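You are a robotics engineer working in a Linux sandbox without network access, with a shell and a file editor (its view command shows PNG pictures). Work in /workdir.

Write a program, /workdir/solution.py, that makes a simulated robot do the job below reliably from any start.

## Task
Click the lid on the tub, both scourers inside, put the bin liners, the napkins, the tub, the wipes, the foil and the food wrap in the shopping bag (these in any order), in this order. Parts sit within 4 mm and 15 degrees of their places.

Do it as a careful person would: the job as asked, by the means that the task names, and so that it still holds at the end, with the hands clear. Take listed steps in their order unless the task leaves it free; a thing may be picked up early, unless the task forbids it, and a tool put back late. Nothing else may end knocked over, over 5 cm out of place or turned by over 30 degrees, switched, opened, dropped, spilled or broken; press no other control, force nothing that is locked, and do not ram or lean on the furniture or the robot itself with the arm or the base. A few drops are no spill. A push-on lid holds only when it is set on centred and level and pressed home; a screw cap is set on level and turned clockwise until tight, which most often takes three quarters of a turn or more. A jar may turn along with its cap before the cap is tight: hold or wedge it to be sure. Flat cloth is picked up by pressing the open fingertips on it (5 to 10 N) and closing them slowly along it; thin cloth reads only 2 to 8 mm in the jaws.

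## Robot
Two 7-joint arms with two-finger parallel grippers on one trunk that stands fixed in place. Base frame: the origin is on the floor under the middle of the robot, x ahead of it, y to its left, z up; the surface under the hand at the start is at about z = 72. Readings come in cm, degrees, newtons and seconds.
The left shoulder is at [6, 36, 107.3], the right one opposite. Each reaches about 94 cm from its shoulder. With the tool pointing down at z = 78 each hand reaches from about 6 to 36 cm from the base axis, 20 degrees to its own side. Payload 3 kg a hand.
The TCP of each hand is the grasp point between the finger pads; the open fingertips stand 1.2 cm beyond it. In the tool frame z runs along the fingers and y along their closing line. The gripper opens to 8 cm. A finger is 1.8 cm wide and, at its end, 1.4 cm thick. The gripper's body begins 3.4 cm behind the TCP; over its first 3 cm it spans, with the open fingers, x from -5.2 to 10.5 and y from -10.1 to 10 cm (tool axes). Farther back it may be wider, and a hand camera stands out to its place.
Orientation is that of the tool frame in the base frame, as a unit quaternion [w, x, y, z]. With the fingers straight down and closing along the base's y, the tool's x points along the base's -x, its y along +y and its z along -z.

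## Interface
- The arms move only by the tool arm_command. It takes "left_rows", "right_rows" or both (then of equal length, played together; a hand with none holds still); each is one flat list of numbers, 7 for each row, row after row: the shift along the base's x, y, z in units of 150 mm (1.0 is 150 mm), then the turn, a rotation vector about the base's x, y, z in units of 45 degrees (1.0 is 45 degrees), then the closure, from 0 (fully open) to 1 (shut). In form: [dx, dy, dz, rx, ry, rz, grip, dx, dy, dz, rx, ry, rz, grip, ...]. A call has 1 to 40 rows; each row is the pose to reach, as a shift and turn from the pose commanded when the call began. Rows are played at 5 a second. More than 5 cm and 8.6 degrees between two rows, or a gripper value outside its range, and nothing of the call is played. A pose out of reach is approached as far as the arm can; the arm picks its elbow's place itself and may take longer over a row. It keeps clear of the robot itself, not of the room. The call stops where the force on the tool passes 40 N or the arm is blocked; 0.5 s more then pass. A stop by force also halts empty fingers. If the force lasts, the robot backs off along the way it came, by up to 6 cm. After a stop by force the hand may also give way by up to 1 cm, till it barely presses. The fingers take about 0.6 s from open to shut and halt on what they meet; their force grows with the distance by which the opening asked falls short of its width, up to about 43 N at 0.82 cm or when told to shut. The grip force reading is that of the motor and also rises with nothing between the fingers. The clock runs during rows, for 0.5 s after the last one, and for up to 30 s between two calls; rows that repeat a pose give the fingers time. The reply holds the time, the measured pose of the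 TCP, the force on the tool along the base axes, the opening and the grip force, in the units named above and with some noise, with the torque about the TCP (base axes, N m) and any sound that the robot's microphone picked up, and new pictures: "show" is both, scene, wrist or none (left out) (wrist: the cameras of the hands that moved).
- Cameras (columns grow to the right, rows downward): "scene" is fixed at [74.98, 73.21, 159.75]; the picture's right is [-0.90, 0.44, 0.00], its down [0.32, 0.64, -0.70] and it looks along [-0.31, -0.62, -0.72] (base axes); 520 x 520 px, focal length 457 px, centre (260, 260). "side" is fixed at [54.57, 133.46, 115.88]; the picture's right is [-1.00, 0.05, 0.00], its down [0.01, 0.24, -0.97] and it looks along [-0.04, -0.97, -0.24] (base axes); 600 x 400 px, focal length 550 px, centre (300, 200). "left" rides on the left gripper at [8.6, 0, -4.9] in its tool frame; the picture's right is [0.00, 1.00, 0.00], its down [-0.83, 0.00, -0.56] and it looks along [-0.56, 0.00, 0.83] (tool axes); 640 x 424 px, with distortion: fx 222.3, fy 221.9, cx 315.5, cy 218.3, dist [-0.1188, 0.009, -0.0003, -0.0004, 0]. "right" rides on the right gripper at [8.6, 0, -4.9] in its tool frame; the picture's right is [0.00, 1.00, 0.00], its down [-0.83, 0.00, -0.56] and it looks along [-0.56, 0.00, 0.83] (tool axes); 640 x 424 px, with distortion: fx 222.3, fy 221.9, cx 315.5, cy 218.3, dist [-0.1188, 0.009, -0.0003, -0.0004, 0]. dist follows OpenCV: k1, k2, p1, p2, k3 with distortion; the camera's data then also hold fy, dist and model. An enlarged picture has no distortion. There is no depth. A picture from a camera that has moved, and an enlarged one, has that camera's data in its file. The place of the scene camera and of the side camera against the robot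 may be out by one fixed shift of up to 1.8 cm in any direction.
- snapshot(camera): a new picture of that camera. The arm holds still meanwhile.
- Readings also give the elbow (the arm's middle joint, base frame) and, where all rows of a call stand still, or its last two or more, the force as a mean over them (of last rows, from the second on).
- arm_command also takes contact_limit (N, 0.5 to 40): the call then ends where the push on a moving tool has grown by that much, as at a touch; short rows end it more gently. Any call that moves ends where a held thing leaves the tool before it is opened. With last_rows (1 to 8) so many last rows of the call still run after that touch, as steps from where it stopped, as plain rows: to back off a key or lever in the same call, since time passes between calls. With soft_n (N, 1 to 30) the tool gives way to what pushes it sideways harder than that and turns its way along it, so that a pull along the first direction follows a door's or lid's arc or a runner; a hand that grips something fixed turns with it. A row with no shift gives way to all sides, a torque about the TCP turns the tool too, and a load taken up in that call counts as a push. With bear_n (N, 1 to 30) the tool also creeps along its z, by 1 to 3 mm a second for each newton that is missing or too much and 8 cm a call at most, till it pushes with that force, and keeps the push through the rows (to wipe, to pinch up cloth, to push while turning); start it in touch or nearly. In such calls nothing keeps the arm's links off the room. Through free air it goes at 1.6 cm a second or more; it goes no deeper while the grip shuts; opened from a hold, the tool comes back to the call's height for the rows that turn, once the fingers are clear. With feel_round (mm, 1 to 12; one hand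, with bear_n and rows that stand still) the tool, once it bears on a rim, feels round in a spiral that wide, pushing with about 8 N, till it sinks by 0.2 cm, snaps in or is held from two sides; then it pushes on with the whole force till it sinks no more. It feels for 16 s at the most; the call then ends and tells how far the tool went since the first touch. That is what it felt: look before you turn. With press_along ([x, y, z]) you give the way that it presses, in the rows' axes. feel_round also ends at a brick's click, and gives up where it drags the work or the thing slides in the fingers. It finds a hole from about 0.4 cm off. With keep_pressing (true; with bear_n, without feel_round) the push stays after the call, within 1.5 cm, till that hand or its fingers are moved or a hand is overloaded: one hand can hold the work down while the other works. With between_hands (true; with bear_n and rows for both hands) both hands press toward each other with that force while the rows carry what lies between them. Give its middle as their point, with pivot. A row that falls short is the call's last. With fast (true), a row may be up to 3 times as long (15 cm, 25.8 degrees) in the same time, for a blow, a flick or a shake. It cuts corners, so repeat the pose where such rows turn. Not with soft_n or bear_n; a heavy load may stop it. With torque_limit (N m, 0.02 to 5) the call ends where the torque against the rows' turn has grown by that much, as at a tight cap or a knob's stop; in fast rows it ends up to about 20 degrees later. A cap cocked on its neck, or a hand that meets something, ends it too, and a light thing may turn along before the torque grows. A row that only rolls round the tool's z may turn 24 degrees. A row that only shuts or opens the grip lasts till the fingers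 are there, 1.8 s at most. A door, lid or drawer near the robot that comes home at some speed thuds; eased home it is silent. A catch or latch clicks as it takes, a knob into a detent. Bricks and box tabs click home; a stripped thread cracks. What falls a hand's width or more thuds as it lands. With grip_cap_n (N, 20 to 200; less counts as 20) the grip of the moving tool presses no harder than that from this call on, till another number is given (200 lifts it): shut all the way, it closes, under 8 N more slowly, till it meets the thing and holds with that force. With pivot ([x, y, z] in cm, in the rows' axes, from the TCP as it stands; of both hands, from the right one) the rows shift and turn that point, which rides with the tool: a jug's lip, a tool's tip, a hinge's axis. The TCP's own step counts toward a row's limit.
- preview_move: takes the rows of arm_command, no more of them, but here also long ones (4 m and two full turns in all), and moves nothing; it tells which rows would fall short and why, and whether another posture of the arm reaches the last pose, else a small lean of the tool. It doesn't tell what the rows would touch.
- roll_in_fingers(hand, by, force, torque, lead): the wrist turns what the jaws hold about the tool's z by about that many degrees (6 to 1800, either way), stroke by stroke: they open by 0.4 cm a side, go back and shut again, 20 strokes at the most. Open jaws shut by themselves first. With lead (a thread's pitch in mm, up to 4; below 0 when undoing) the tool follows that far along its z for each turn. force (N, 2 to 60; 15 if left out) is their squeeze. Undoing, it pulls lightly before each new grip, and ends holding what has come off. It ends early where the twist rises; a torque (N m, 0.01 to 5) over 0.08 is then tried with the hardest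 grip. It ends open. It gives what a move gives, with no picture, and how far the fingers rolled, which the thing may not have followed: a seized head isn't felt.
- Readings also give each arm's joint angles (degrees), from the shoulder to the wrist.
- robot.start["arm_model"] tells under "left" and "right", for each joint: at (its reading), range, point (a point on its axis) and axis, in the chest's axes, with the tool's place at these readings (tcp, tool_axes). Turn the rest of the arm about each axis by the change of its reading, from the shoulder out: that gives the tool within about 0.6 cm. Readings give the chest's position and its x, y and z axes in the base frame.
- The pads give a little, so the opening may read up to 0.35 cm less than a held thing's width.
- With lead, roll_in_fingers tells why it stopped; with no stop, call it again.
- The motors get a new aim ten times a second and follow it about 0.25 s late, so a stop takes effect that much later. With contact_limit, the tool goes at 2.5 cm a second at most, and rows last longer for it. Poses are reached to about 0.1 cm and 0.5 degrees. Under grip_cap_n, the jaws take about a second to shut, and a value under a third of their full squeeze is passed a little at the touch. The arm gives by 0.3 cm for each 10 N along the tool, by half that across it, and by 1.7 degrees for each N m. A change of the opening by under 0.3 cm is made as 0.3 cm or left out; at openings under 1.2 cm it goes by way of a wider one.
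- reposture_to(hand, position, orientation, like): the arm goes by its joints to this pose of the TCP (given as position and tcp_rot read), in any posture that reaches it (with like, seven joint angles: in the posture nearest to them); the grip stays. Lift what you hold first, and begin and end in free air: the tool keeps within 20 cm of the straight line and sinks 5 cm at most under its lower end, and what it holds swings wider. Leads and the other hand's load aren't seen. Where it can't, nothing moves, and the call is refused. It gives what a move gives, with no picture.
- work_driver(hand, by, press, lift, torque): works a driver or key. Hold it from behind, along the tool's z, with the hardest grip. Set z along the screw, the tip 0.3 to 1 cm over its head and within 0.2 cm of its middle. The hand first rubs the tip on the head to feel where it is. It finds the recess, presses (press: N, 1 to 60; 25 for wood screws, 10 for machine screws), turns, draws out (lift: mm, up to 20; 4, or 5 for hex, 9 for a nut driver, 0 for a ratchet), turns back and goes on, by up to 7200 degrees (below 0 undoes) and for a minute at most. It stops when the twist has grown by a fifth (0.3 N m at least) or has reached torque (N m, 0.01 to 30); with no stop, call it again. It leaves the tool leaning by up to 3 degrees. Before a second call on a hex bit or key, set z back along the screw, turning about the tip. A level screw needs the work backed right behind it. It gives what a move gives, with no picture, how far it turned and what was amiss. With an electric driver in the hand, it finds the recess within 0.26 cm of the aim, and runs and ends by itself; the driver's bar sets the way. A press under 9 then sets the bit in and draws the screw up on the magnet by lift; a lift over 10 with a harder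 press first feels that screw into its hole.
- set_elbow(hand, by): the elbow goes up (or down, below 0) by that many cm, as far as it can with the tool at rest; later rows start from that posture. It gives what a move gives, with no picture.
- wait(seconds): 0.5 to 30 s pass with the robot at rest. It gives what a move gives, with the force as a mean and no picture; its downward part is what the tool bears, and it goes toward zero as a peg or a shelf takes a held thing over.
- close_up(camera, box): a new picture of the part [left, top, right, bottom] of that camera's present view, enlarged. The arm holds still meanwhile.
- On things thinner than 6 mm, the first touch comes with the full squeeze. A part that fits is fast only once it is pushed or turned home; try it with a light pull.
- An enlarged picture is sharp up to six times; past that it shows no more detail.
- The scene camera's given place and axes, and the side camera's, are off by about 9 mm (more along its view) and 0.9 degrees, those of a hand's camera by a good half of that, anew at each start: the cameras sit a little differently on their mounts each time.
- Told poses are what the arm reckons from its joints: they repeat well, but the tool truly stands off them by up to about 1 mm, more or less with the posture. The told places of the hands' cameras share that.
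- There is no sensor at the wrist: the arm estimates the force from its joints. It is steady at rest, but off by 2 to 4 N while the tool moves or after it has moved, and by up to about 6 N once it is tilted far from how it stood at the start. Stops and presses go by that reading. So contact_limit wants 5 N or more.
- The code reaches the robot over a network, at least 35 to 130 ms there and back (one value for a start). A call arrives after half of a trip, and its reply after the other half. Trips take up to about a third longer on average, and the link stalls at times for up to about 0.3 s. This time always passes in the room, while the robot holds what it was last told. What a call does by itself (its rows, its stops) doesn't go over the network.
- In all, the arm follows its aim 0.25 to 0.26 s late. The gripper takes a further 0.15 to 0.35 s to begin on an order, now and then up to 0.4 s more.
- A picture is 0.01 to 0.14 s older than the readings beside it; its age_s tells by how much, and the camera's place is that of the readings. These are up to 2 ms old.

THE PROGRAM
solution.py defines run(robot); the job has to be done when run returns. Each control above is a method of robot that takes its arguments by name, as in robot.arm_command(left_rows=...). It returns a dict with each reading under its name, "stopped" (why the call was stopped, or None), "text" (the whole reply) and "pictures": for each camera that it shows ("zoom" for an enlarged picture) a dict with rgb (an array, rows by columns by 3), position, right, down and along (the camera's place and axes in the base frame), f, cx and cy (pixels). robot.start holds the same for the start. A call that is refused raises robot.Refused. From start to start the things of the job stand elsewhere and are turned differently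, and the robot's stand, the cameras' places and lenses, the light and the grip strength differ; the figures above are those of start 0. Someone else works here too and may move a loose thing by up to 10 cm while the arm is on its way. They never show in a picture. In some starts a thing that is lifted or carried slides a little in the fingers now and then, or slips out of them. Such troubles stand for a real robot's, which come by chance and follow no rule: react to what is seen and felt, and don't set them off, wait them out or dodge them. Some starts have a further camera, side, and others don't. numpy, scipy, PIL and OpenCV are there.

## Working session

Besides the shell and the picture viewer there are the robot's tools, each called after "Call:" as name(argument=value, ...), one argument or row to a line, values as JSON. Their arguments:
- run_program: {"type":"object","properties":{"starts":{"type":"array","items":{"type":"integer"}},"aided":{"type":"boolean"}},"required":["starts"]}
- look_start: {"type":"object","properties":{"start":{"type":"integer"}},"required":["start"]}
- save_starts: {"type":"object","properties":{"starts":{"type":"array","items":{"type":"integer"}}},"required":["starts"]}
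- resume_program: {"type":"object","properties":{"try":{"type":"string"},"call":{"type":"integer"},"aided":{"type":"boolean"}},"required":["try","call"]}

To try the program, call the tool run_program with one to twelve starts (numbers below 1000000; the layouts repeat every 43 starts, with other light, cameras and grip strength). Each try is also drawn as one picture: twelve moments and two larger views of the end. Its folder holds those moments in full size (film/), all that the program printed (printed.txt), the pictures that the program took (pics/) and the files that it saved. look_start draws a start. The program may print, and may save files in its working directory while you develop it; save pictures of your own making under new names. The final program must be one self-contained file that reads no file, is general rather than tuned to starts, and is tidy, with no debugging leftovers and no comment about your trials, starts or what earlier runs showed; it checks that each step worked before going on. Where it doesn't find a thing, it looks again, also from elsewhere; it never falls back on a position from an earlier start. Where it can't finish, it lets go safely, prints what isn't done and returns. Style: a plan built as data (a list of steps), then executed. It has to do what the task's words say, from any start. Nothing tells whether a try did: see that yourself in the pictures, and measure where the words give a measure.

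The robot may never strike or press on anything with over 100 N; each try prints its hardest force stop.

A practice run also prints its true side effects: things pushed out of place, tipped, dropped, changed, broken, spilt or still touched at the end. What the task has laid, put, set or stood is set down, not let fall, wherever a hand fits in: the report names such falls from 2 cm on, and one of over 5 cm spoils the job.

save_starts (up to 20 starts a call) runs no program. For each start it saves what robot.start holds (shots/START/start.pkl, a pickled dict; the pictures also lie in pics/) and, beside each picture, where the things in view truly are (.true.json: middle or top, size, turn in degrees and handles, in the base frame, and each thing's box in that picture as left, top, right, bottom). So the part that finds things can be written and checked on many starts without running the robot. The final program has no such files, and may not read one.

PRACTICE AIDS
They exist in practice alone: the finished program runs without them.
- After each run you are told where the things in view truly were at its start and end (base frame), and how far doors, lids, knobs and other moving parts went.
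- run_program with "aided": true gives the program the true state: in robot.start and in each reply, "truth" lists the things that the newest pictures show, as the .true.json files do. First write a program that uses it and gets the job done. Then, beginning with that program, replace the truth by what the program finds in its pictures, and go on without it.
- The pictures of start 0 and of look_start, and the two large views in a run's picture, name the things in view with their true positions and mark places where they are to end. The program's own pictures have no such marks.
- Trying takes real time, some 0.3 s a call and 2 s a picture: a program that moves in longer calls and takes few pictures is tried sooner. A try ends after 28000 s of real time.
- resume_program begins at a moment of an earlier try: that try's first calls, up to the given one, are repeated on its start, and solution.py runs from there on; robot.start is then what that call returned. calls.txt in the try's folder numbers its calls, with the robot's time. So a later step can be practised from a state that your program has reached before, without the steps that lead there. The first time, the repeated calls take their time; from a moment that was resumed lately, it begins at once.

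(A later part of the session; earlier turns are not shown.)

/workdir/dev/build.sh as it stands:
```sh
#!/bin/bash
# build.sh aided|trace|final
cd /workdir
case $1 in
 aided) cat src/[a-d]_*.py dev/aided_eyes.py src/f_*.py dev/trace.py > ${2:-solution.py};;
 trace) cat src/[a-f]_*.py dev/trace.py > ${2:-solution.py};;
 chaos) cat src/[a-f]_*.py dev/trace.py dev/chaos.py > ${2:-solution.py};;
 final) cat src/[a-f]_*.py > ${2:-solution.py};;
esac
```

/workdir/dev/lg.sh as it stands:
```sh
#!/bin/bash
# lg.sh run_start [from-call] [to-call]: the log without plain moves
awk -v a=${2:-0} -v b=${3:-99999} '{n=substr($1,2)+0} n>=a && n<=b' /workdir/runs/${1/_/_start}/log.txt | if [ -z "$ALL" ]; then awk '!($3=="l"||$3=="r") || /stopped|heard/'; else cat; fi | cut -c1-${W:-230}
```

```bash
cd /workdir; dev/build.sh final; cp solution.py dev/fallback_061.py; cat src/e_eyes.py
```

```text
# --------------------------------------------------------------------------- seeing

# Hue, its tolerance and the least saturation of each product colour.
COLOURS = {'blue': (219, 14, 0.3), 'pale blue': (222, 22, 0.09), 'amber': (46, 7, 0.35), 'yellow': (56, 9, 0.25),
           'lime': (92, 22, 0.25), 'green': (146, 22, 0.16), 'teal': (192, 16, 0.13)}
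CAMERA_AXIS = unit(vec(-0.56, 0.0, 0.83))
STRONG_MATCH, GOOD_MATCH, POOR_MATCH = 0.78, 0.58, 0.4
SHAPE_SLACK = 0.3       # how far a real outline may stray from its model


def ramp(values, low, high):
    return np.clip((values - low) / (high - low), 0, 1)


def camera_roll(degrees):
    return Rotation.from_rotvec(degrees * CAMERA_AXIS, degrees=True).as_matrix()


class View:
    """One picture of a hand camera: its geometry, and maps of the cues that tell things apart.

    The mounting is how the camera sits off its told place: a shift in the tool's frame, and a roll.
    """

    def __init__(self, picture, pose, mounting=(0.0, 0.0, 0.0, 0.0)):
        self.pose = pose
        turn = pose.axes @ camera_roll(mounting[3]) @ pose.axes.T
        self.eye = picture['position'] + pose.axes @ mounting[:3]
        self.axes = np.array([picture['right'], picture['down'], picture['along']]) @ turn.T
        self.lens = np.array([[picture['f'], 0, picture['cx']], [0, picture['fy'], picture['cy']], [0, 0, 1]])
        self.distortion = np.asarray(picture['dist'], float)
        rgb = cv2.GaussianBlur(picture['rgb'].astype(np.float32), (0, 0), 0.8) + 4
        sample = rgb[:2 * len(rgb) // 3:4, ::4].reshape(-1, 3)
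        sample = sample[sample.sum(1) >= np.percentile(sample.sum(1), 40)]
        cast = np.median(sample / sample.mean(1, keepdims=True), axis=0)
        self.rgb = rgb / (cast * np.median(sample.mean(1)))
        self.hsv = cv2.cvtColor(self.rgb, cv2.COLOR_RGB2HSV)
        self.light = np.log(self.rgb.mean(2))
        self.cues = {'dark': -self.light, **dict.fromkeys(('light', 'edge', 'crease'), 3 * self.light)}

    def cue(self, name):
        if name not in self.cues:
            hue, saturation = self.hsv[..., 0], self.hsv[..., 1]
            if name == 'black':
                cue = ramp(-self.light, 0.5, 1.3) * (1 - ramp(saturation, 0.15, 0.3))
            elif name == 'steel':
                grain = np.abs(self.light - cv2.GaussianBlur(self.light, (0, 0), 2.0))
                grain = cv2.morphologyEx(grain, cv2.MORPH_CLOSE, np.ones((3, 3)))
                cue = ramp(cv2.medianBlur(grain, 5), 0.02, 0.08) * (1 - ramp(saturation, 0.15, 0.3))
            else:
                middle, tolerance, least = COLOURS[name]
                off = np.abs(nearest_turn(hue - middle, 0))
                cue = (1 - ramp(off, 0.6 * tolerance, 1.4 * tolerance)) * ramp(saturation, 0.4 * least, 1.6 * least)
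            self.cues[name] = cue.astype(np.float32)
        return self.cues[name]

    def sample(self, cue, pixels):
        return cv2.remap(self.cue(cue), pixels.astype(np.float32), None, cv2.INTER_LINEAR,
                         borderMode=cv2.BORDER_REPLICATE)

    def project(self, points):
        ahead = (points - self.eye) @ self.axes.T
        flat = ahead[:, :2] / np.maximum(ahead[:, 2:], 0.1)
        spread = (flat ** 2).sum(1, keepdims=True)
        flat = flat * (1 + self.distortion[0] * spread + self.distortion[1] * spread ** 2)
        return flat * self.lens.diagonal()[:2] + self.lens[:2, 2]

    def on_level(self, pixels, z):
        """Where the rays through the pixels meet that height; far off for those that do not."""
        flat = cv2.undistortPoints(np.reshape(pixels, (-1, 1, 2)).astype(float), self.lens, self.distortion)[:, 0]
        rays = np.column_stack([flat, np.ones(len(flat))]) @ self.axes
        return self.eye + rays * (z - self.eye[2]) / np.minimum(rays[:, 2:], -0.01)

    def in_frame(self, pixels):
        return ((pixels > 3) & (pixels < np.subtract(self.light.shape[::-1], 4))).all(1)

    def outline(self, corners, number):
        """Points along the outline of a convex shape as this camera sees it, and their tangents."""
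        rays = corners - self.eye
        ahead = unit((rays / np.linalg.norm(rays, axis=1, keepdims=True)).mean(0))
        right = unit(np.cross(self.axes[1], ahead))
        flat = rays @ np.transpose([right, np.cross(ahead, right)]) / np.maximum(rays @ ahead, 0.01)[:, None]
        ring = corners[cv2.convexHull(flat.astype(np.float32), returnPoints=False)[:, 0]]
        sides = np.roll(ring, -1, axis=0) - ring
        lengths = np.linalg.norm(sides, axis=1)
        along = (np.arange(number) + 0.5) * lengths.sum() / number
        side = np.searchsorted(lengths.cumsum(), along)
        tangents = sides[side] / lengths[side, None]
        return ring[side] + tangents * (along - (lengths.cumsum() - lengths)[side])[:, None], tangents

    def steps(self, cue, pixels, normals, offsets):
        """How well the cue steps down going outwards, at half-pixel offsets along each normal."""
        def beside(by):
            return self.sample(cue, pixels[:, None] + (offsets + by)[:, None] * normals[:, None])

        step = beside(-1.5) - beside(1.5)
        if cue == 'crease':
            step = np.minimum(beside(-3.5), beside(3.5) + 0.1) - beside(0.0)
        step = np.abs(step) if cue == 'edge' else np.maximum(step, 0)
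        return 1.3 * step / (step + 0.35)


@dataclass
class Match:
    values: np.ndarray = None
    score: float = 0.0      # how much of the outlines in sight the picture bears out
    weakest: float = 0.0    # the score of the part that fits worst
    seen: float = 0.0       # how much is in sight of the part that is most hidden
    solid: Solid = None

    @property
    def merit(self):
        return (self.score + self.weakest) / 2 * min(1.0, 0.55 + 0.55 * self.seen)

    @property
    def is_sure(self):
        return self.merit > GOOD_MATCH and self.solid.doubt < UNCHECKED

    def merged(self, known, period=180):
        """The place that the match and what was known give together, unless the thing has moved."""
        if known is None:
            return self.solid
        solid = replace(self.solid, yaw=nearest_turn(self.solid.yaw, known.yaw, period))
        shift, turn = known.centre - solid.centre, known.yaw - solid.yaw
        moved = np.linalg.norm(shift) + np.radians(abs(turn)) * abs(solid.size[0] - solid.size[1]) / 2
        if moved > 2 * (solid.doubt + known.doubt):
            return solid
        share = 1 / (1 + (known.doubt / solid.doubt) ** 4)
        return replace(solid, centre=solid.centre + share * shift, yaw=solid.yaw + share * turn,
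                       doubt=min(solid.doubt, known.doubt), proof=max(solid.proof, known.proof))


@lru_cache(maxsize=None)
def lattice(dimensions):
    return np.array(sorted(product(range(-4, 5), repeat=dimensions), key=np.linalg.norm), float)


def match(view, parts, place, values, spans, in_sight, rounds=4):
    """Search ever more finely for the values that lay the parts' outlines on the picture.

    Each part is a cue and the corners of a convex shape; place(values) gives their turn and shift.
    """
    values, strides, found = np.array(values, float), np.array(spans, float) / 4, None
    start, trials = values, lattice(len(values))
    for _ in range(rounds):
        turn, shift = place(values)
        points, tangents = (np.vstack(rows) for rows in zip(*(view.outline(corners @ turn.T + shift, 60)
                                                              for _, corners in parts)))
        pixels = view.project(points)
        shown = view.in_frame(pixels) & in_sight(points)
        if shown.mean() < 0.15:
            return Match(values)
        points, pixels, part = points[shown], pixels[shown], np.flatnonzero(shown) // 60
        normals = (view.project(points + 0.01 * tangents[shown]) - pixels) @ [[0, -1], [1, 0]]
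        normals /= np.linalg.norm(normals, axis=1, keepdims=True) + 1e-9
        own = (points - shift) @ turn
        moves = np.array([5 * ((view.project(own @ moved.T + to) - pixels) * normals).sum(1)
                          for moved, to in map(place, values + np.diag(strides) / 5)])
        reach = int(min(8 * np.abs(moves).sum(0).max() + 2, 200))
        offsets = np.arange(-reach, reach + 1) / 2
        steps = np.vstack([view.steps(parts[i][0], pixels[part == i], normals[part == i], offsets)
                           for i in np.unique(part)])
        slack = max(1.5 * np.linalg.norm(moves, axis=0).mean(),
                    SHAPE_SLACK * view.lens[0, 0] / np.linalg.norm(points - view.eye, axis=1).mean())
        hill = -(np.arange(-int(2 * slack), int(2 * slack) + 1)[None] / (2 * slack)) ** 2
        steps = ndimage.grey_dilation(steps, structure=0.8 * hill, mode='nearest')
        index = np.clip(np.rint(2 * trials @ moves).astype(int) + reach, 0, 2 * reach)
        support = steps[np.arange(len(steps)), index]
        tried = values + trials * strides
        best = (support.mean(1) - 0.01 * (((tried - start) / spans) ** 2).sum(1)).argmax()
        values, support = tried[best], support[best]
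        scores = [support[part == i].mean() for i in np.unique(part) if (part == i).sum() >= 12]
        found = Match(values, support.mean(), min(scores, default=0.0), shown.reshape(-1, 60).mean(1).min())
        strides = strides / 2.6
    return found


def slab(length, width, heights, radius=0.0, shift=0.0):
    """Corners of a block with rounded upright edges."""
    arc = [radius * (heading(angle)[:2] - 1) + [length / 2, width / 2] for angle in (0, 30, 60, 90)]
    return np.unique([(shift + a * x, b * y, z) for x, y in arc for a in (1, -1) for b in (1, -1) for z in heights], axis=0)


def drum(start, end, radius):
    return np.array([(x, *(radius * heading(angle)[:2])) for x in (start, end) for angle in range(0, 360, 15)])


def ball(radius, height):
    return np.vstack([drum(z, z, np.sqrt(radius ** 2 - z ** 2))[::2, ::-1] for z in np.linspace(-height, height, 9) / 2])


TUB = np.vstack([slab(10.6, 5.6, (-1.05, 0.45), 0.8), slab(10.1, 5.2, (1.05,), 0.8)])
SCOURER = [('steel', ball(2.25, 3.4)), ('edge', ball(1.9, 3.4))]
LINERS = np.vstack([drum(-4.2, 4.2, 2.2), drum(-3.9, 3.9, 2.5)])
NAPKINS = slab(10.7, 5.3, (-1.9, 1.9), 0.3)
# The outlines by which each thing is known, about its middle; the first is the one searched for.
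LOOKS = {
    'tub': [('blue', TUB)],
    'lid': [('amber', slab(4.9, 2.2, (1.45,)))],
    'closed tub': [('amber', slab(4.9, 2.2, (2.2,))), ('pale blue', TUB - 1.15 * UP)],
    'first scourer': SCOURER,
    'second scourer': SCOURER,
    'bin liners': [('black', LINERS), ('edge', LINERS)],
    'napkins': [('teal', NAPKINS), ('edge', NAPKINS)],
    'wipes': [('lime', np.vstack([slab(12.5, 5.7, (0.0,)), slab(8.8, 5.0, (-1.4, 1.4))]))],
    'foil': [('green', slab(4.9, 4.0, (2.1,), shift=8.25)), ('edge', slab(21.4, 4.2, (2.1,)))],
    'food wrap': [('yellow', drum(3.0, 10.3, 2.1)), ('edge', drum(-10.3, 10.3, 2.1))],
}
MARKED = ('lid', 'foil', 'food wrap')       # things whose first outline is a mark on their top
BAG_LOOK = [('light', slab(19.9, 30.1, (-8.9,))), ('crease', slab(20.6, 30.8, (-8.9,)))]
HANDLE_LOOK = [('light', np.array([(-2.3 + 7.1 * x, 7.2 * y, 7.9 - 3.0 * x)
                                   for x, y, _ in map(heading, range(-90, 91, 15))]))]
TABLE_LOOK = [('light', slab(*TABLE.size[:2], (0.0,)))]
PADS = [('dark', np.array(list(product((0.87,), side * vec(4.0, 4.9), (-0.5, 0.94))))) for side in (1, -1)]


def best_of(matches):
    return max(matches, key=lambda found: found.merit, default=Match())


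class Sight:
    """What one picture shows of the world."""

    def __init__(self, view, world, opening, load):
        self.view, self.world = view, world
        self.hand = [Solid(vec(0, 0, -7.0), 0.0, vec(4.4, 20.4, 7.2))]
        self.hand += [Solid(vec(0, side * (opening / 2 + out), z), 0.0, vec(2.2, width, height))
                      for side in (1, -1) for out, width, z, height in ((0.7, 1.8, 0.1, 2.6), (1.8, 2.0, -2.3, 2.6))]
        self.held = [replace(load.grip.held(load.solid, view.pose), size=load.solid.size + 0.8)] if load else []

    def past_hand(self, points):
        pose = self.view.pose
        eye, points = ((part - pose.at) @ pose.axes for part in (self.view.eye, points))
        return ~np.any([box.hides(eye, points) for box in self.hand], axis=0)

    def past_bag(self, points):
        bag, eye = self.world.bag, self.view.eye
        if bag is None:
            return True
        at_rim = points + (eye - points) * ((bag.top - points[:, 2]) / (eye[2] - points[:, 2]))[:, None]
        through_top = (np.abs(bag.inner(at_rim)[:, :2]) < bag.size[:2] / 2 - 0.7).all(1) & (eye[2] > bag.top)
        return np.where(bag.distance(points) < 0.2, through_top, ~bag.hides(eye, points, 0.3))

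    def past_things(self, *ignored):
        """A test of which points nothing hides, but for the things named."""
        world = self.world
        solids = self.held + [solid for solid in world.others(*ignored) if solid.doubt < LOST]
        solids += [world.from_bag(solid) for name, solid in world.packed.items() if name not in ignored]

        def in_sight(points):
            shown = self.past_hand(points) & ('bag' in ignored or self.past_bag(points))
            for solid in solids:
                shown &= ~solid.hides(self.view.eye, points, -0.2)
            return shown
        return in_sight

    def fit(self, parts, solid, span, in_sight, rounds=4, turn=10.0, pivot=0.0):
        """Shift and turn a level solid, about a point along it, till its outlines match."""
        def place(values):
            return about(2, values[2]), vec(*values[:2], solid.centre[2]) - pivot * heading(values[2])

        found = match(self.view, parts, place, [*solid.outer([pivot, 0, 0])[:2], solid.yaw], (span, span, turn),
                      in_sight, rounds)
        centre = place(found.values)[1]
        away = self.view.eye - centre
        doubt = (0.05 + 0.006 * (away @ away) / max(away[2], 1.0)) / max(found.seen, 0.1) ** 2
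        found.solid = replace(solid, centre=centre, yaw=found.values[2], doubt=doubt, proof=found.merit)
        return found

    def best_fit(self, parts, guesses, span, in_sight, turn=10.0, pivot=0.0):
        rough = sorted((self.fit(parts, guess, span, in_sight, 1, turn, pivot) for guess in guesses),
                       key=lambda found: -found.merit)
        return best_of(self.fit(parts, found.solid, span / 2, in_sight, 4, turn, pivot) for found in rough[:4])

    def table(self):
        guesses = [TABLE.at(x, y, 0.0) for x in range(40, 91, 10) for y in range(-40, 41, 10)]
        return self.best_fit(TABLE_LOOK, guesses, 6.0, self.past_hand, turn=4.0)

    def bag(self):
        """Match the bag's floor, which shows from above the opening and keeps its shape."""
        known, eye, in_sight = self.world.bag, self.view.eye, self.past_things('bag')
        if eye[2] < TRAVEL_Z or known and (np.abs(known.inner(eye)[:2]) > known.size[:2] / 2 + 4).any():
            return Match()
        found = self.fit(BAG_LOOK, known, 1.5, in_sight, turn=3.0) if known else Match()
        if found.merit < GOOD_MATCH:
            guesses = [BAG.at(*eye[:2] + (x, y), self.world.table.yaw + turn)
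                       for x, y, turn in product(range(-12, 13, 4), range(-16, 17, 4), (0, 14, -14))]
            found = self.best_fit(BAG_LOOK, guesses, 2.6, in_sight, turn=8.0)
        if found.merit < GOOD_MATCH + 0.06:
            return Match()
        from_high = eye[2] > found.solid.top + 20 and found.seen > 0.85
        return replace(found, solid=replace(found.solid, doubt=0.3 if from_high else 0.9))

    def drooping_handles(self):
        """The handles whose bows lie over the opening; None unless seen from high above it."""
        def droops(bag):
            return self.fit(HANDLE_LOOK, bag, 1.2, lambda points: bag.inner(points)[:, 0] > -0.8, 2, 4.0).score > 0.78

        bag, eye = self.world.bag, self.view.eye
        if eye[2] < bag.top + 20 or (np.abs(bag.inner(eye)[:2]) > bag.size[:2] / 2 + 2).any():
            return None
        return [side for side, turn in ((1, 0), (-1, 180)) if droops(replace(bag, yaw=bag.yaw + turn))]

    def slides(self, load):
        """The shifts of the held thing along its length that agree with the colour mark on its top."""
        cue, corners = LOOKS[load.name][0]
        solid = load.grip.held(load.solid, self.view.pose)
        half, flanks = solid.size[0] / 2, min(corners[:, 1].max(), 1.6) * np.outer((-1, 1), (0.5, 0.7, 0.9))
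        places = load.grip.along + np.arange(-10.0, 10.0, 0.1)
        points = solid.outer([(x, y, solid.rise(y)) for x, y in product(places, flanks.ravel())])
        pixels = self.view.project(points)
        shown = (self.view.in_frame(pixels) & self.past_hand(points)).reshape(len(places), -1).all(1)
        colour = self.view.sample(cue, pixels[None]).reshape(len(places), *flanks.shape)
        marked = colour[shown].max(2).min(1) > 0.4
        shifts = load.grip.along + np.arange(0.5 - half, half - 0.5, 0.1)
        on_thing = load.facing * (places[shown] - shifts[:, None])
        expected = (corners[:, 0].min() < on_thing) & (on_thing < corners[:, 0].max())
        errors = ((expected != marked) * np.where(np.abs(on_thing) < half, 0.1, 0.03)).sum(1)
        return shifts[errors < min(errors.min() + 0.25, 1.5)]

    def clear_view(self, name, on_wall=False):
        ignored = ('tub', *SCOURERS) if name in SCOURERS else (name,)
        return self.past_things('bag', *ignored) if on_wall else self.past_things(*ignored)

    def would_show(self, name, solid):
        """Whether the thing could not be missed, were it there."""
        eye, points = self.view.eye, solid.surface()
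        shown = self.view.in_frame(self.view.project(points)) & self.clear_view(name)(points)
        for handle in self.world.handles():
            shown &= ~handle.hides(eye, points) | (handle.distance(eye) < 0)
        away = eye - solid.centre
        return shown.mean() > 0.8 and away @ away < 65 * away[2]

    def track(self, name, solid, span=1.5):
        """Match the thing near where it should be."""
        in_sight = self.clear_view(name, name in self.world.loose and self.world.is_on_wall(solid))
        fits = [self.fit(LOOKS[name], replace(solid, yaw=solid.yaw + flip), span, in_sight)
                for flip in range(0, KINDS[name].period, 180)]
        if name == 'closed tub' and fits[0].merit < STRONG_MATCH:
            # A lid that is still loose may lie askew, so the tub and the lid's label are matched apart.
            label, tub = (self.fit([part], solid, span, in_sight) for part in LOOKS[name])
            fits.append(replace(tub, weakest=min(label.score, tub.score)))
        return best_of(fits)

    def search(self, name, bottom, is_possible, on_wall=False):
        """Match the thing, lying at that height, wherever its colour shows."""
        cue, corners = LOOKS[name][0]
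        pivot, kind, in_sight = corners[:, 0].mean(), KINDS[name], self.clear_view(name, on_wall)
        mask = cv2.morphologyEx((self.view.cue(cue) > 0.5).astype(np.uint8), cv2.MORPH_OPEN, np.ones((3, 3)))
        pixels = 2 * np.argwhere(mask[::2, ::2])[:, ::-1]
        if len(pixels) < 4:
            return Match()
        spots = self.view.on_level(pixels, bottom + kind.size[2] / 2 + corners[:, 2].mean())
        spots = spots[(self.world.table.distance(spots * [1, 1, 0] + TABLE_Z * UP) < 0.5) & in_sight(spots)]
        _, cell, counts = np.unique(spots[:, :2] // 3.0, axis=0, return_inverse=True, return_counts=True)
        yaws = (0,) if name in SCOURERS else range(0, kind.period, 20)
        shifts = (0.0, -2.8, 2.8) if name == 'bin liners' else (pivot,)
        guesses = []
        for index in np.argsort(-counts)[:24 if name in SCOURERS else 12]:
            middle = spots[cell.ravel() == index].mean(0)
            guesses += [kind.at(*(middle - shift * heading(yaw))[:2], yaw, bottom) for yaw, shift in product(yaws, shifts)]
        found = self.best_fit(LOOKS[name], filter(is_possible, guesses), 2.4, in_sight, 12.0, pivot)
        return found if found.solid and is_possible(found.solid) else Match()


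class Eyes:
    """Keeps the world up to date from the hand cameras' pictures."""

    def __init__(self, robot, world, arms):
        self.robot, self.world, self.arms = robot, world, arms
        self.mountings = {hand: [] for hand in SHOULDERS}

    def calibrate(self, hand, picture):
        """Find how the camera sits on its mount from where the open finger pads show."""
        view = View(picture, self.arms.pose[hand])

        def place(mounting):
            back, axes = camera_roll(-mounting[3]), view.pose.axes
            return axes @ back, view.pose.at + axes @ (CAMERA_AT - back @ (CAMERA_AT + mounting[:3]))

        found = best_of(match(view, PADS, place, (x, y, 0, 0), (0.7, 0.7, 1.3, 1.2), lambda points: True, 5)
                        for x, y in product((-0.8, 0, 0.8), repeat=2))
        if found.score > 0.72:
            self.mountings[hand].append(found.values)

    def observe(self, hand, load=None, picture=None):
        """Take a picture with that hand and learn from it; returns where the camera was."""
        world, opening = self.world, self.arms.width(hand)
        picture = picture or self.robot.snapshot(camera=hand)['pictures'][hand]
        if opening > MAX_OPENING - 0.1 and len(self.mountings[hand]) < 5:
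            self.calibrate(hand, picture)
        view = View(picture, self.arms.pose[hand], np.median(self.mountings[hand] or [np.zeros(4)], axis=0))
        sight = Sight(view, world, opening, load)
        if world.table is None:
            found = sight.table()
            world.table = found.solid if found.merit > GOOD_MATCH else None
        if world.table:
            self.update_bag(sight)
        if load and load.name in MARKED:
            self.update_grip(sight, load)
        if world.bag:
            self.update_things(sight, load and load.name)
        return view.eye

    def update_bag(self, sight):
        world, found = self.world, sight.bag()
        if found.is_sure:
            world.bag = found.merged(world.bag)
        if world.bag and world.drooping is None:
            world.drooping = sight.drooping_handles()

    def update_grip(self, sight, load):
        shifts = sight.slides(load)
        if len(shifts) and np.abs(shifts).min() > 0.8:
            load.grip = replace(load.grip, along=load.grip.along - np.median(shifts))

    def update_things(self, sight, held):
        world = self.world
        names = [name for name in world.unbagged() if name != held]
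        for name in sorted(names, key=lambda name: -KINDS[name].size[0]):
            if name not in SCOURERS:
                self.update_loose(sight, name)
        if 'closed tub' in names and not world.knows('closed tub'):
            self.check_for_bare_tub(sight)
        self.update_scourers(sight, [name for name in SCOURERS if name != held])
        for name, solid in list(world.loose.items()):
            if world.knows(name) and solid.bottom < TABLE_Z + 1 and not self.has_room(name, solid, solid.proof):
                world.lose(name, solid)
        for name in list(world.packed):
            self.update_packed(sight, name)

    def has_room(self, name, solid, proof):
        """Whether the thing could lie there. One thing can pass for part of another, so the
        better proof counts; scourers, which print resembles, give way to all else."""
        world, axis = self.world, solid.outer(np.outer((-0.5, 0, 0.5), (solid.size[0] - solid.size[1], 0, 0)))
        rivals = [other for other in world.others(name, *SCOURERS * (name not in SCOURERS))
                  if other.doubt < LOST and (name in SCOURERS or other.proof >= proof)]
        return (world.on_table(solid, -2.0) and all(other.distance(axis).min() > 0.8 for other in rivals)
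                and (world.bag.distance(axis).min() > 0.8 or proof >= STRONG_MATCH and world.is_on_wall(solid)))

    def search_table(self, sight, name):
        def is_on_tub(solid):
            return world.loose['tub'].distance(solid.centre) < 2.0 and all(
                world.pocket(end).distance(solid.centre) > 1.0 for end in world.seated.values())

        def has_room(solid):
            return self.has_room(name, solid, min(solid.proof, STRONG_MATCH))

        world = self.world
        found = sight.search(name, TABLE_Z, has_room)
        if name in SCOURERS and world.knows('tub') and not world.knows(name) and not found.is_sure:
            found = sight.search(name, world.loose['tub'].top - 0.5, is_on_tub)
        if name in world.loose and not world.knows(name) and found.merit < STRONG_MATCH:
            found = best_of([found, sight.search(name, TABLE_Z, has_room, on_wall=True)])
        return found

    def search_bag(self, sight, name):
        def is_inside(solid):
            return self.world.room_in_bag(solid.surface(50.0)) > -1.5

        if self.world.bag.distance(sight.view.eye * [1, 1, 0] + TABLE_Z * UP) > 2:
            return Match()
        layers = {round(solid.top) for solid in self.world.contents()} | {TABLE_Z + BAG_FLOOR}
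        return best_of(sight.search(name, bottom, is_inside) for bottom in layers)

    def update_loose(self, sight, name):
        world = self.world
        known = world.loose[name] if world.knows(name) else None
        found = sight.track(name, known) if known else Match()
        unproven = not known or known.proof < STRONG_MATCH
        if found.merit < STRONG_MATCH and (unproven or np.linalg.norm(sight.view.eye - known.centre) < 60):
            elsewhere = self.search_table(sight, name)
            if elsewhere.is_sure and elsewhere.merit > found.merit + 0.05 and (
                    not known or elsewhere.merit > known.proof + 0.1
                    or np.linalg.norm(elsewhere.solid.centre - known.centre) < 12):
                found = elsewhere
        if found.is_sure:
            world.loose[name] = found.merged(known, KINDS[name].period)
        elif known and found.merit < POOR_MATCH and sight.would_show(name, known):
            world.loose[name] = replace(known, doubt=LOST)
        elif not known and name in SLOTS and name in world.loose:
            found = self.search_bag(sight, name)
            if found.is_sure and found.seen > 0.85:
                del world.loose[name]
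                world.pack(name, found.solid)

    def check_for_bare_tub(self, sight):
        found = self.search_table(sight, 'tub')
        if found.is_sure and found.merit > STRONG_MATCH:
            self.world.uncover()
            self.world.loose['tub'] = found.solid
            self.update_loose(sight, 'lid')

    def update_scourers(self, sight, names):
        """Note which pockets of the open tub are filled, and follow the scourers that are in none."""
        world = self.world
        for end in (1, -1) if world.knows('tub') else ():
            pocket = world.pocket(end)
            found = sight.track(SCOURERS[0], pocket, 1.2)
            doubt, off = found.solid.doubt, np.linalg.norm(found.solid.centre - pocket.centre)
            sitter = next((name for name in world.seated if world.seated[name] == end), None)
            missing = [name for name in names if name in world.loose
                       and (not world.knows(name) or pocket.distance(world.loose[name].centre) < 0)]
            if sitter and doubt < 0.25 and (found.merit < 0.47 or found.merit > 0.7 and off > 1.0):
                del world.seated[sitter]
                world.lose(sitter, pocket)
            elif missing and not sitter and doubt < 0.3 and found.merit > 0.5 and off < 0.4 + 2 * doubt:
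                del world.loose[missing[0]]
                world.seated[missing[0]] = end
        for name in names:
            if name not in world.seated:
                self.update_loose(sight, name)

    def update_packed(self, sight, name):
        world = self.world
        known = world.from_bag(world.packed[name])
        found = sight.track(name, known, 2.0)
        if not found.is_sure and known.doubt >= UNCHECKED:
            found = self.search_bag(sight, name)
        if found.is_sure:
            world.pack(name, found.merged(known))
```

```bash
cd /workdir; cat src/d_arms.py; cat dev/chaos.py
```

```text
# --------------------------------------------------------------------------- moving

GRIP_FORCE = 20
TOUCH_FORCE = 8
HOLDING_FORCE = 1.2
FIRM_FORCE = 2.2
PARKED = {'left': Pose(vec(32, 48, 134), 0.0), 'right': Pose(vec(32, -48, 134), 0.0)}
READY = {'left': Pose(vec(50, 25, 118), 0.0), 'right': Pose(vec(50, -25, 118), 0.0)}
EASY_JOINTS = [0, 0, 0, 110, 0, 75, 0]


class Arms:
    """Turns poses into rows and keeps the latest readings."""

    def __init__(self, robot):
        self.robot = robot
        self.closure = dict.fromkeys(SHOULDERS, 0.0)
        self.working = None     # the hand in use
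        self.way = None         # the way that it has come down
        self.pose = {}
        self.sounds = []
        self.read(robot.start)

    def read(self, reply):
        self.reply = reply
        for line in reply['text'].splitlines():
            if line.startswith('heard'):
                self.sounds += re.findall('snap|pop', line)
        for hand in SHOULDERS:
            w, x, y, z = reply[hand + '_tcp_rot']
            turn = Rotation.from_quat([x, y, z, w]) * Rotation.from_matrix(FINGERS_DOWN.T)
            yaw, roll, pitch = turn.as_euler('ZXY', degrees=True)
            self.pose[hand] = Pose(vec(*reply[hand + '_position']), yaw, pitch, roll).wound(hand)

    def width(self, hand):
        return self.reply[hand + '_grip_width']

    def holds(self, hand):
        return self.reply[hand + '_finger_force'] > HOLDING_FORCE and self.width(hand) > 3.0

    def is_wound(self, hand):
        return abs(self.reply[hand + '_joint angles'][2]) > 60

    def rows(self, hand, poses):
        start = self.pose[hand]
        rows, last = [], np.zeros(3)
        for pose in poses:
            turn = Rotation.from_matrix(pose.axes @ start.axes.T).as_rotvec(degrees=True)
            if np.linalg.norm(turn - last) > 180:
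                turn -= 360 * unit(turn)
            rows += [*(pose.at - start.at) / 15, *turn / 45, self.closure[hand]]
            last = turn
        return {hand + '_rows': [float(value) for value in rows]}

    def can_follow(self, hand, poses):
        """Whether that arm can go through the poses, if need be with the other parked or itself unwound."""
        path, last = [], self.pose[hand]
        for pose in poses:
            path += between(last, pose, np.inf, 70.0)
            last = pose
        try:
            verdict = self.robot.preview_move(**self.rows(hand, path))['text']
        except self.robot.Refused:
            return False
        if 'other arm' in verdict and hand != self.working:
            self.use(hand)
            return self.can_follow(hand, poses)
        if 'another posture' in verdict and self.is_wound(hand) and not self.holds(hand):
            self.unwind(hand)
            return self.can_follow(hand, poses)
        return 'fall short' not in verdict

    def play(self, hand, poses, **options):
        """Play one row for each pose; returns why the arm stopped early, or None."""
        while poses:
            reach = [abs(pose.yaw - self.pose[hand].yaw) < 150 for pose in poses[:40]] + [False]
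            batch = max(1, reach.index(False))
            self.read(self.robot.arm_command(**self.rows(hand, poses[:batch]), **options))
            stopped = self.reply['stopped']
            if stopped and 'left the tool' in stopped and self.holds(hand):
                batch = 1 + np.argmin([sum(pose.away_from(self.pose[hand])) for pose in poses[:batch]])
                poses.insert(batch, poses[batch - 1])
            elif stopped:
                return stopped
            poses = poses[batch:]
        return None

    def move(self, hand, *poses, step=4.5, **options):
        """Go through the poses, easing into each; returns why the arm stopped early, or None."""
        path, last = [], self.pose[hand]
        for pose in poses:
            distance, turn = last.away_from(pose)
            needed = max(distance / step, turn / 7.0)
            if distance < 0.03 and turn < 0.2:
                continue
            for rows in count(1):
                pace = np.minimum(1.0, 0.5 * np.minimum(np.arange(rows) + 1, rows - np.arange(rows)))
                if pace.sum() >= needed:
                    break
            path += [last.towards(pose, t) for t in pace.cumsum() / pace.sum()]
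            last = pose
        return self.play(hand, path, **options)

    def go(self, hand, *poses, step=4.5):
        """Move through free air."""
        stopped = self.move(hand, *poses, step=step)
        if stopped:
            raise Setback(f'the {hand} hand stopped: {stopped}')

    def feel(self, hand, pose, step=0.35, force=TOUCH_FORCE):
        """Move slowly till the pose or a touch; returns how far short of the pose the hand is."""
        self.move(hand, pose, step=step, contact_limit=force)
        return self.pose[hand].away_from(pose)[0]

    def open(self, hand, opening):
        closure = float(np.clip(1 - opening / MAX_OPENING, 0, 1))
        if abs(closure - self.closure[hand]) > 0.02:
            self.closure[hand] = closure
            self.play(hand, [self.pose[hand]] * 2, grip_cap_n=GRIP_FORCE)

    def shut(self, hand):
        self.closure[hand] = 1.0
        self.play(hand, [self.pose[hand]] * 4, grip_cap_n=GRIP_FORCE)
        return self.width(hand)

    def clasp(self, hand, kind):
        """Close on a thing, only so far on one that gives; returns whether it is held."""
        if kind.squeeze is None:
            return abs(self.shut(hand) - kind.size[1] + 0.2) < 0.8
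        self.open(hand, min(self.width(hand), kind.size[1] + 0.5))
        for further in (0.0, 0.4, 0.8):
            self.open(hand, kind.size[1] - kind.squeeze - further)
            if self.reply[hand + '_finger_force'] > FIRM_FORCE:
                break
        return self.holds(hand)

    def leave(self):
        """Bring the working hand back up to the travel height, the way it came down."""
        hand = self.working
        if hand and self.pose[hand].at[2] < TRAVEL_Z - 1:
            pose = self.pose[hand]
            ahead = self.way.poses[-2::-1] if self.way else [pose.level_with(TRAVEL_Z)]
            self.go(hand, *[p for p in ahead if p.at[2] > pose.at[2] + 0.2], step=3.5)
        self.way = None

    def use(self, hand):
        """Make way for that hand by parking the other."""
        if hand != self.working:
            self.leave()
            other = 'left' if hand == 'right' else 'right'
            self.go(other, PARKED[other])
            self.working = hand

    def travel(self, hand, pose):
        self.use(hand)
        self.leave()
        self.go(hand, pose)

    def unwind(self, hand):
        """Take the twist out of the upper arm, high in free air."""
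        self.travel(hand, READY[hand])
        self.read(self.robot.reposture_to(hand=hand, position=self.reply[hand + '_position'],
                                          orientation=self.reply[hand + '_tcp_rot'], like=EASY_JOINTS))
        if self.is_wound(hand):
            raise Setback(f'the {hand} arm does not unwind')


# ---- development only: lets go of the load at random moments
class _Chaos:
    load = None; left = 0; count = Counter(); rng = None
_play0 = Arms.play
def _play(self, hand, poses, **o):
    job, C = self.robot.job, _Chaos
    if job.load and not o and poses:
        C.rng = C.rng or np.random.default_rng(int(abs(self.robot.start['left_position'][0]) * 1000) + int(self.robot.start['pictures']['left']['rgb'].sum()) % 1000)
        if job.load is not C.load:
            C.load = job.load; C.left = C.rng.integers(4, 32) if C.rng.random() < 0.45 and C.count[job.load.name] < 1 else 10 ** 9
        if C.left < len(poses):
            n = C.left; C.left = 10 ** 9; C.count[job.load.name] += 1; poses = (poses + poses[-1:] * 3)[:n + 4]
            rows = self.rows(hand, poses); self.closure[hand] = c = max(0.0, 1 - (self.width(hand) + 2.0) / 8)
            for i in range(n, len(poses)): rows[hand + '_rows'][7 * i + 6] = c
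            self.read(self.robot.arm_command(**rows)); print('CHAOS', job.load.name, poses[n + 2].at.round())
            return 'the held thing left the tool'
        C.left -= len(poses)
    return _play0(self, hand, poses, **o)
Arms.play = _play
```

```bash
cd /workdir; dev/lg.sh 061_86 | tail -40 | cut -c1-220; echo ------; dev/lg.sh 061_93 | tail -40 | cut -c1-220
```

```text
#208 t=294.2 seen 0.5s  {'first scourer': -1, 'second scourer': 1}  
#209 t=294.2 viewpoint 0.0s right [ 69.3 -56.4 105.1] y30 p0 r0
#211 t=297.3 seen 0.4s  {'first scourer': -1, 'second scourer': 1}  
#212 t=297.3 viewpoint 0.0s right [ 41.3 -56.4 105.1] y30 p0 r0
#214 t=300.2 seen 0.1s  {'first scourer': -1, 'second scourer': 1}  
#214 t=300.2 PRINT Setback: the tub is not to be seen on the table
#214 t=300.2 ===== recover []
#215 t=300.2 seen 0.1s  {'first scourer': -1, 'second scourer': 1}  
#215 t=300.2 ===== set_lid_on []
#216 t=300.2 viewpoint 0.0s left [80.3 30.  97.1] y90 p0 r0
#219 t=307.3 seen 0.1s  {'first scourer': -1, 'second scourer': 1}  
#220 t=307.3 viewpoint 0.0s left [77.9 30.2 97.1] y-60 p0 r0
#222 t=312.9 seen 0.8s  {'first scourer': -1, 'second scourer': 1}  
#223 t=312.9 viewpoint 0.0s left [80.7 25.9 97.1] y-180 p0 r0
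#225 t=318.3 seen 0.1s  {'first scourer': -1, 'second scourer': 1}  
#226 t=318.3 viewpoint 0.0s left [67.2 27.8 97.1] y-0 p0 r0
#229 t=325.4 seen 1.0s  {'first scourer': -1, 'second scourer': 1}  
#230 t=325.4 viewpoint 0.0s left [76.6 48.7 97.1] y-90 p0 r0
#232 t=330.0 seen 0.4s  {'first scourer': -1, 'second scourer': 1}  
#233 t=330.0 viewpoint 0.0s left [73.1 -2.1 97.1] y-210 p0 r0
#235 t=335.1 seen 1.7s  {'first scourer': -1, 'second scourer': 1}  
#236 t=335.1 viewpoint 0.0s left [48.3 28.  97.1] y-30 p0 r0
#239 t=343.7 seen 0.3s  {'first scourer': -1, 'second scourer': 1}  
#240 t=343.7 viewpoint 0.0s left [48.6 39.7 97.1] y-90 p0 r0
#242 t=346.9 seen 0.4s bin line (46.6,45.4,150) d0.22 e0.07 {'first scourer': -1, 'second scourer': 1}  
#243 t=346.9 viewpoint 0.0s left [48.6 -8.3 97.1] y-90 p0 r0
#245 t=350.6 seen 1.4s  {'first scourer': -1, 'second scourer': 1}  
#246 t=350.6 viewpoint 0.0s right [ 80.7 -36.2  97.1] y0 p0 r0
#249 t=359.9 seen 0.7s wipes (70.1,-43.7,108) d0.23 e0.08 {'first scourer': -1, 'second scourer': 1}  
#250 t=359.9 viewpoint 0.0s right [ 52.7 -36.2  97.1] y-0 p0 r0
#252 t=363.0 seen 0.9s foil (40.5,-36.5,272) d0.22 e0.05; food wra (52.7,-37.5,249) d0.23 e0.14 {'first scourer': -1, 'second scourer': 1}  
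#253 t=363.0 viewpoint 0.0s right [ 78.7 -48.6  97.1] y60 p0 r0
#255 t=367.1 seen 0.3s food wra (52.7,-37.5,249) d0.23 e0.14; wipes (70.1,-43.7,108) d0.23 e0.08 {'first scourer': -1, 'second scourer': 1}  
#256 t=367.1 viewpoint 0.0s right [ 50.7 -48.6  97.1] y60 p0 r0
#258 t=369.9 seen 0.1s foil (40.6,-36.6,272) d0.22 e0.12; food wra (52.8,-37.5,249) d0.23 e0.13 {'first scourer': -1, 'second scourer': 1}  
#258 t=369.9 PRINT Setback: the tub is not to be seen on the table
#258 t=369.9 ===== recover []
#259 t=369.9 seen 0.2s  {'first scourer': -1, 'second scourer': 1}  
#259 t=369.9 ===== withdraw []
#260 t=373.3 PRINT Not done: set the lid on the tub; click the lid home; bag the food wrap; bag the bin liners; bag the foil; bag the wipes; bag the napkins; bag the closed tub
------
#265 t=316.7 seen 0.2s food wra (46.3,-40.6,91) d0.31 e0.42; wipes (57.6,-49.9,159) d0.28 e0.19 {'first scourer': 1, 'second scourer': -1}  
#266 t=316.7 viewpoint 0.0s right [ 43.5 -66.  105.1] y90 p0 r0
#268 t=320.5 seen 0.6s  {'first scourer': 1, 'second scourer': -1}  
#269 t=320.5 viewpoint 0.0s right [ 71.5 -66.1 105.1] y90 p0 r0
#271 t=324.3 seen 0.6s  {'first scourer': 1, 'second scourer': -1}  
#271 t=324.3 PRINT Setback: the tub is not to be seen on the table
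#271 t=324.3 ===== recover []
#272 t=324.3 seen 0.8s wipes (57.7,-49.9,159) d0.28 e0.29 {'first scourer': 1, 'second scourer': -1}  
#272 t=324.3 ===== set_lid_on []
#273 t=324.3 viewpoint 0.0s left [43.9 16.3 97.1] y0 p0 r0
#276 t=333.7 seen 0.1s bin line (70.0,10.4,140) d0.31 e0.20 {'first scourer': 1, 'second scourer': -1}  
#277 t=333.7 viewpoint 0.0s left [44.  18.8 97.1] y-150 p0 r0
#279 t=339.3 seen 0.4s lid LOST {'first scourer': 1, 'second scourer': -1}  
#280 t=339.3 viewpoint 0.0s left [47.9 11.6 97.1] y-210 p0 r0
#282 t=342.5 seen 1.4s  {'first scourer': 1, 'second scourer': -1}  
#283 t=342.5 viewpoint 0.0s left [41.3 26.8 97.1] y-60 p0 r0
#286 t=349.9 seen 0.4s  {'first scourer': 1, 'second scourer': -1}  
#287 t=349.9 viewpoint 0.0s left [44.  38.9 97.1] y-120 p0 r0
#289 t=353.2 seen 0.6s lid (37.4,13.8,126) d0.97 e3.13!! {'first scourer': 1, 'second scourer': -1}  
#290 t=353.2 viewpoint 0.0s left [40.1 -7.4 97.1] y-210 p0 r0
#292 t=357.4 seen 0.8s  {'first scourer': 1, 'second scourer': -1}  
#293 t=357.4 viewpoint 0.0s left [67.6 22.4 97.1] y-180 p0 r0
#295 t=361.2 seen 0.9s bin line (69.9,10.5,140) d0.26 e0.34; lid (36.1,14.9,125) d0.97 e3.19!! {'first scourer': 1, 'second scourer': -1}  
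#296 t=361.2 viewpoint 0.0s left [69.7 34.9 97.1] y-120 p0 r0
#298 t=364.9 seen 0.5s  {'first scourer': 1, 'second scourer': -1}  
#299 t=364.9 viewpoint 0.0s left [68.1 -7.5 97.1] y-210 p0 r0
#301 t=369.0 seen 0.5s napkins (72.4,-26.2,104) d0.27 e0.15 {'first scourer': 1, 'second scourer': -1}  
#302 t=369.0 viewpoint 0.0s right [ 47.6 -41.5  97.1] y0 p0 r0
#306 t=380.2 seen 0.1s foil (36.6,-38.9,87) d0.22 e0.16; food wra (46.1,-40.8,91) d0.23 e0.07; wipes (57.4,-50.0,159) d0.28 e0.04 {'first scourer': 1, 'second scourer': -1}  
#307 t=380.2 viewpoint 0.0s right [ 75.6 -41.6  97.1] y0 p0 r0
#309 t=383.8 seen 1.8s napkins (72.4,-26.3,104) d0.27 e0.04 {'first scourer': 1, 'second scourer': -1}  
#310 t=383.8 viewpoint 0.0s right [ 45.5 -53.9  97.1] y60 p0 r0
#312 t=389.1 seen 1.0s wipes (57.4,-50.1,159) d0.28 e0.08 {'first scourer': 1, 'second scourer': -1}  
#313 t=389.1 viewpoint 0.0s right [ 73.5 -54.   97.1] y60 p0 r0
#315 t=393.2 seen 1.3s wipes (57.5,-50.0,159) d0.27 e0.11 {'first scourer': 1, 'second scourer': -1}  
#315 t=393.2 PRINT Setback: the tub is not to be seen on the table
#315 t=393.2 ===== recover []
#316 t=393.2 seen 1.2s wipes (57.6,-50.0,159) d0.27 e0.18 {'first scourer': 1, 'second scourer': -1}  
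#316 t=393.2 ===== withdraw []
#317 t=399.4 PRINT Not done: set the lid on the tub; click the lid home; fold the handles out of the way; bag the food wrap; bag the bin liners; bag the foil; bag the wipes; bag the napkins; bag the closed tub
```

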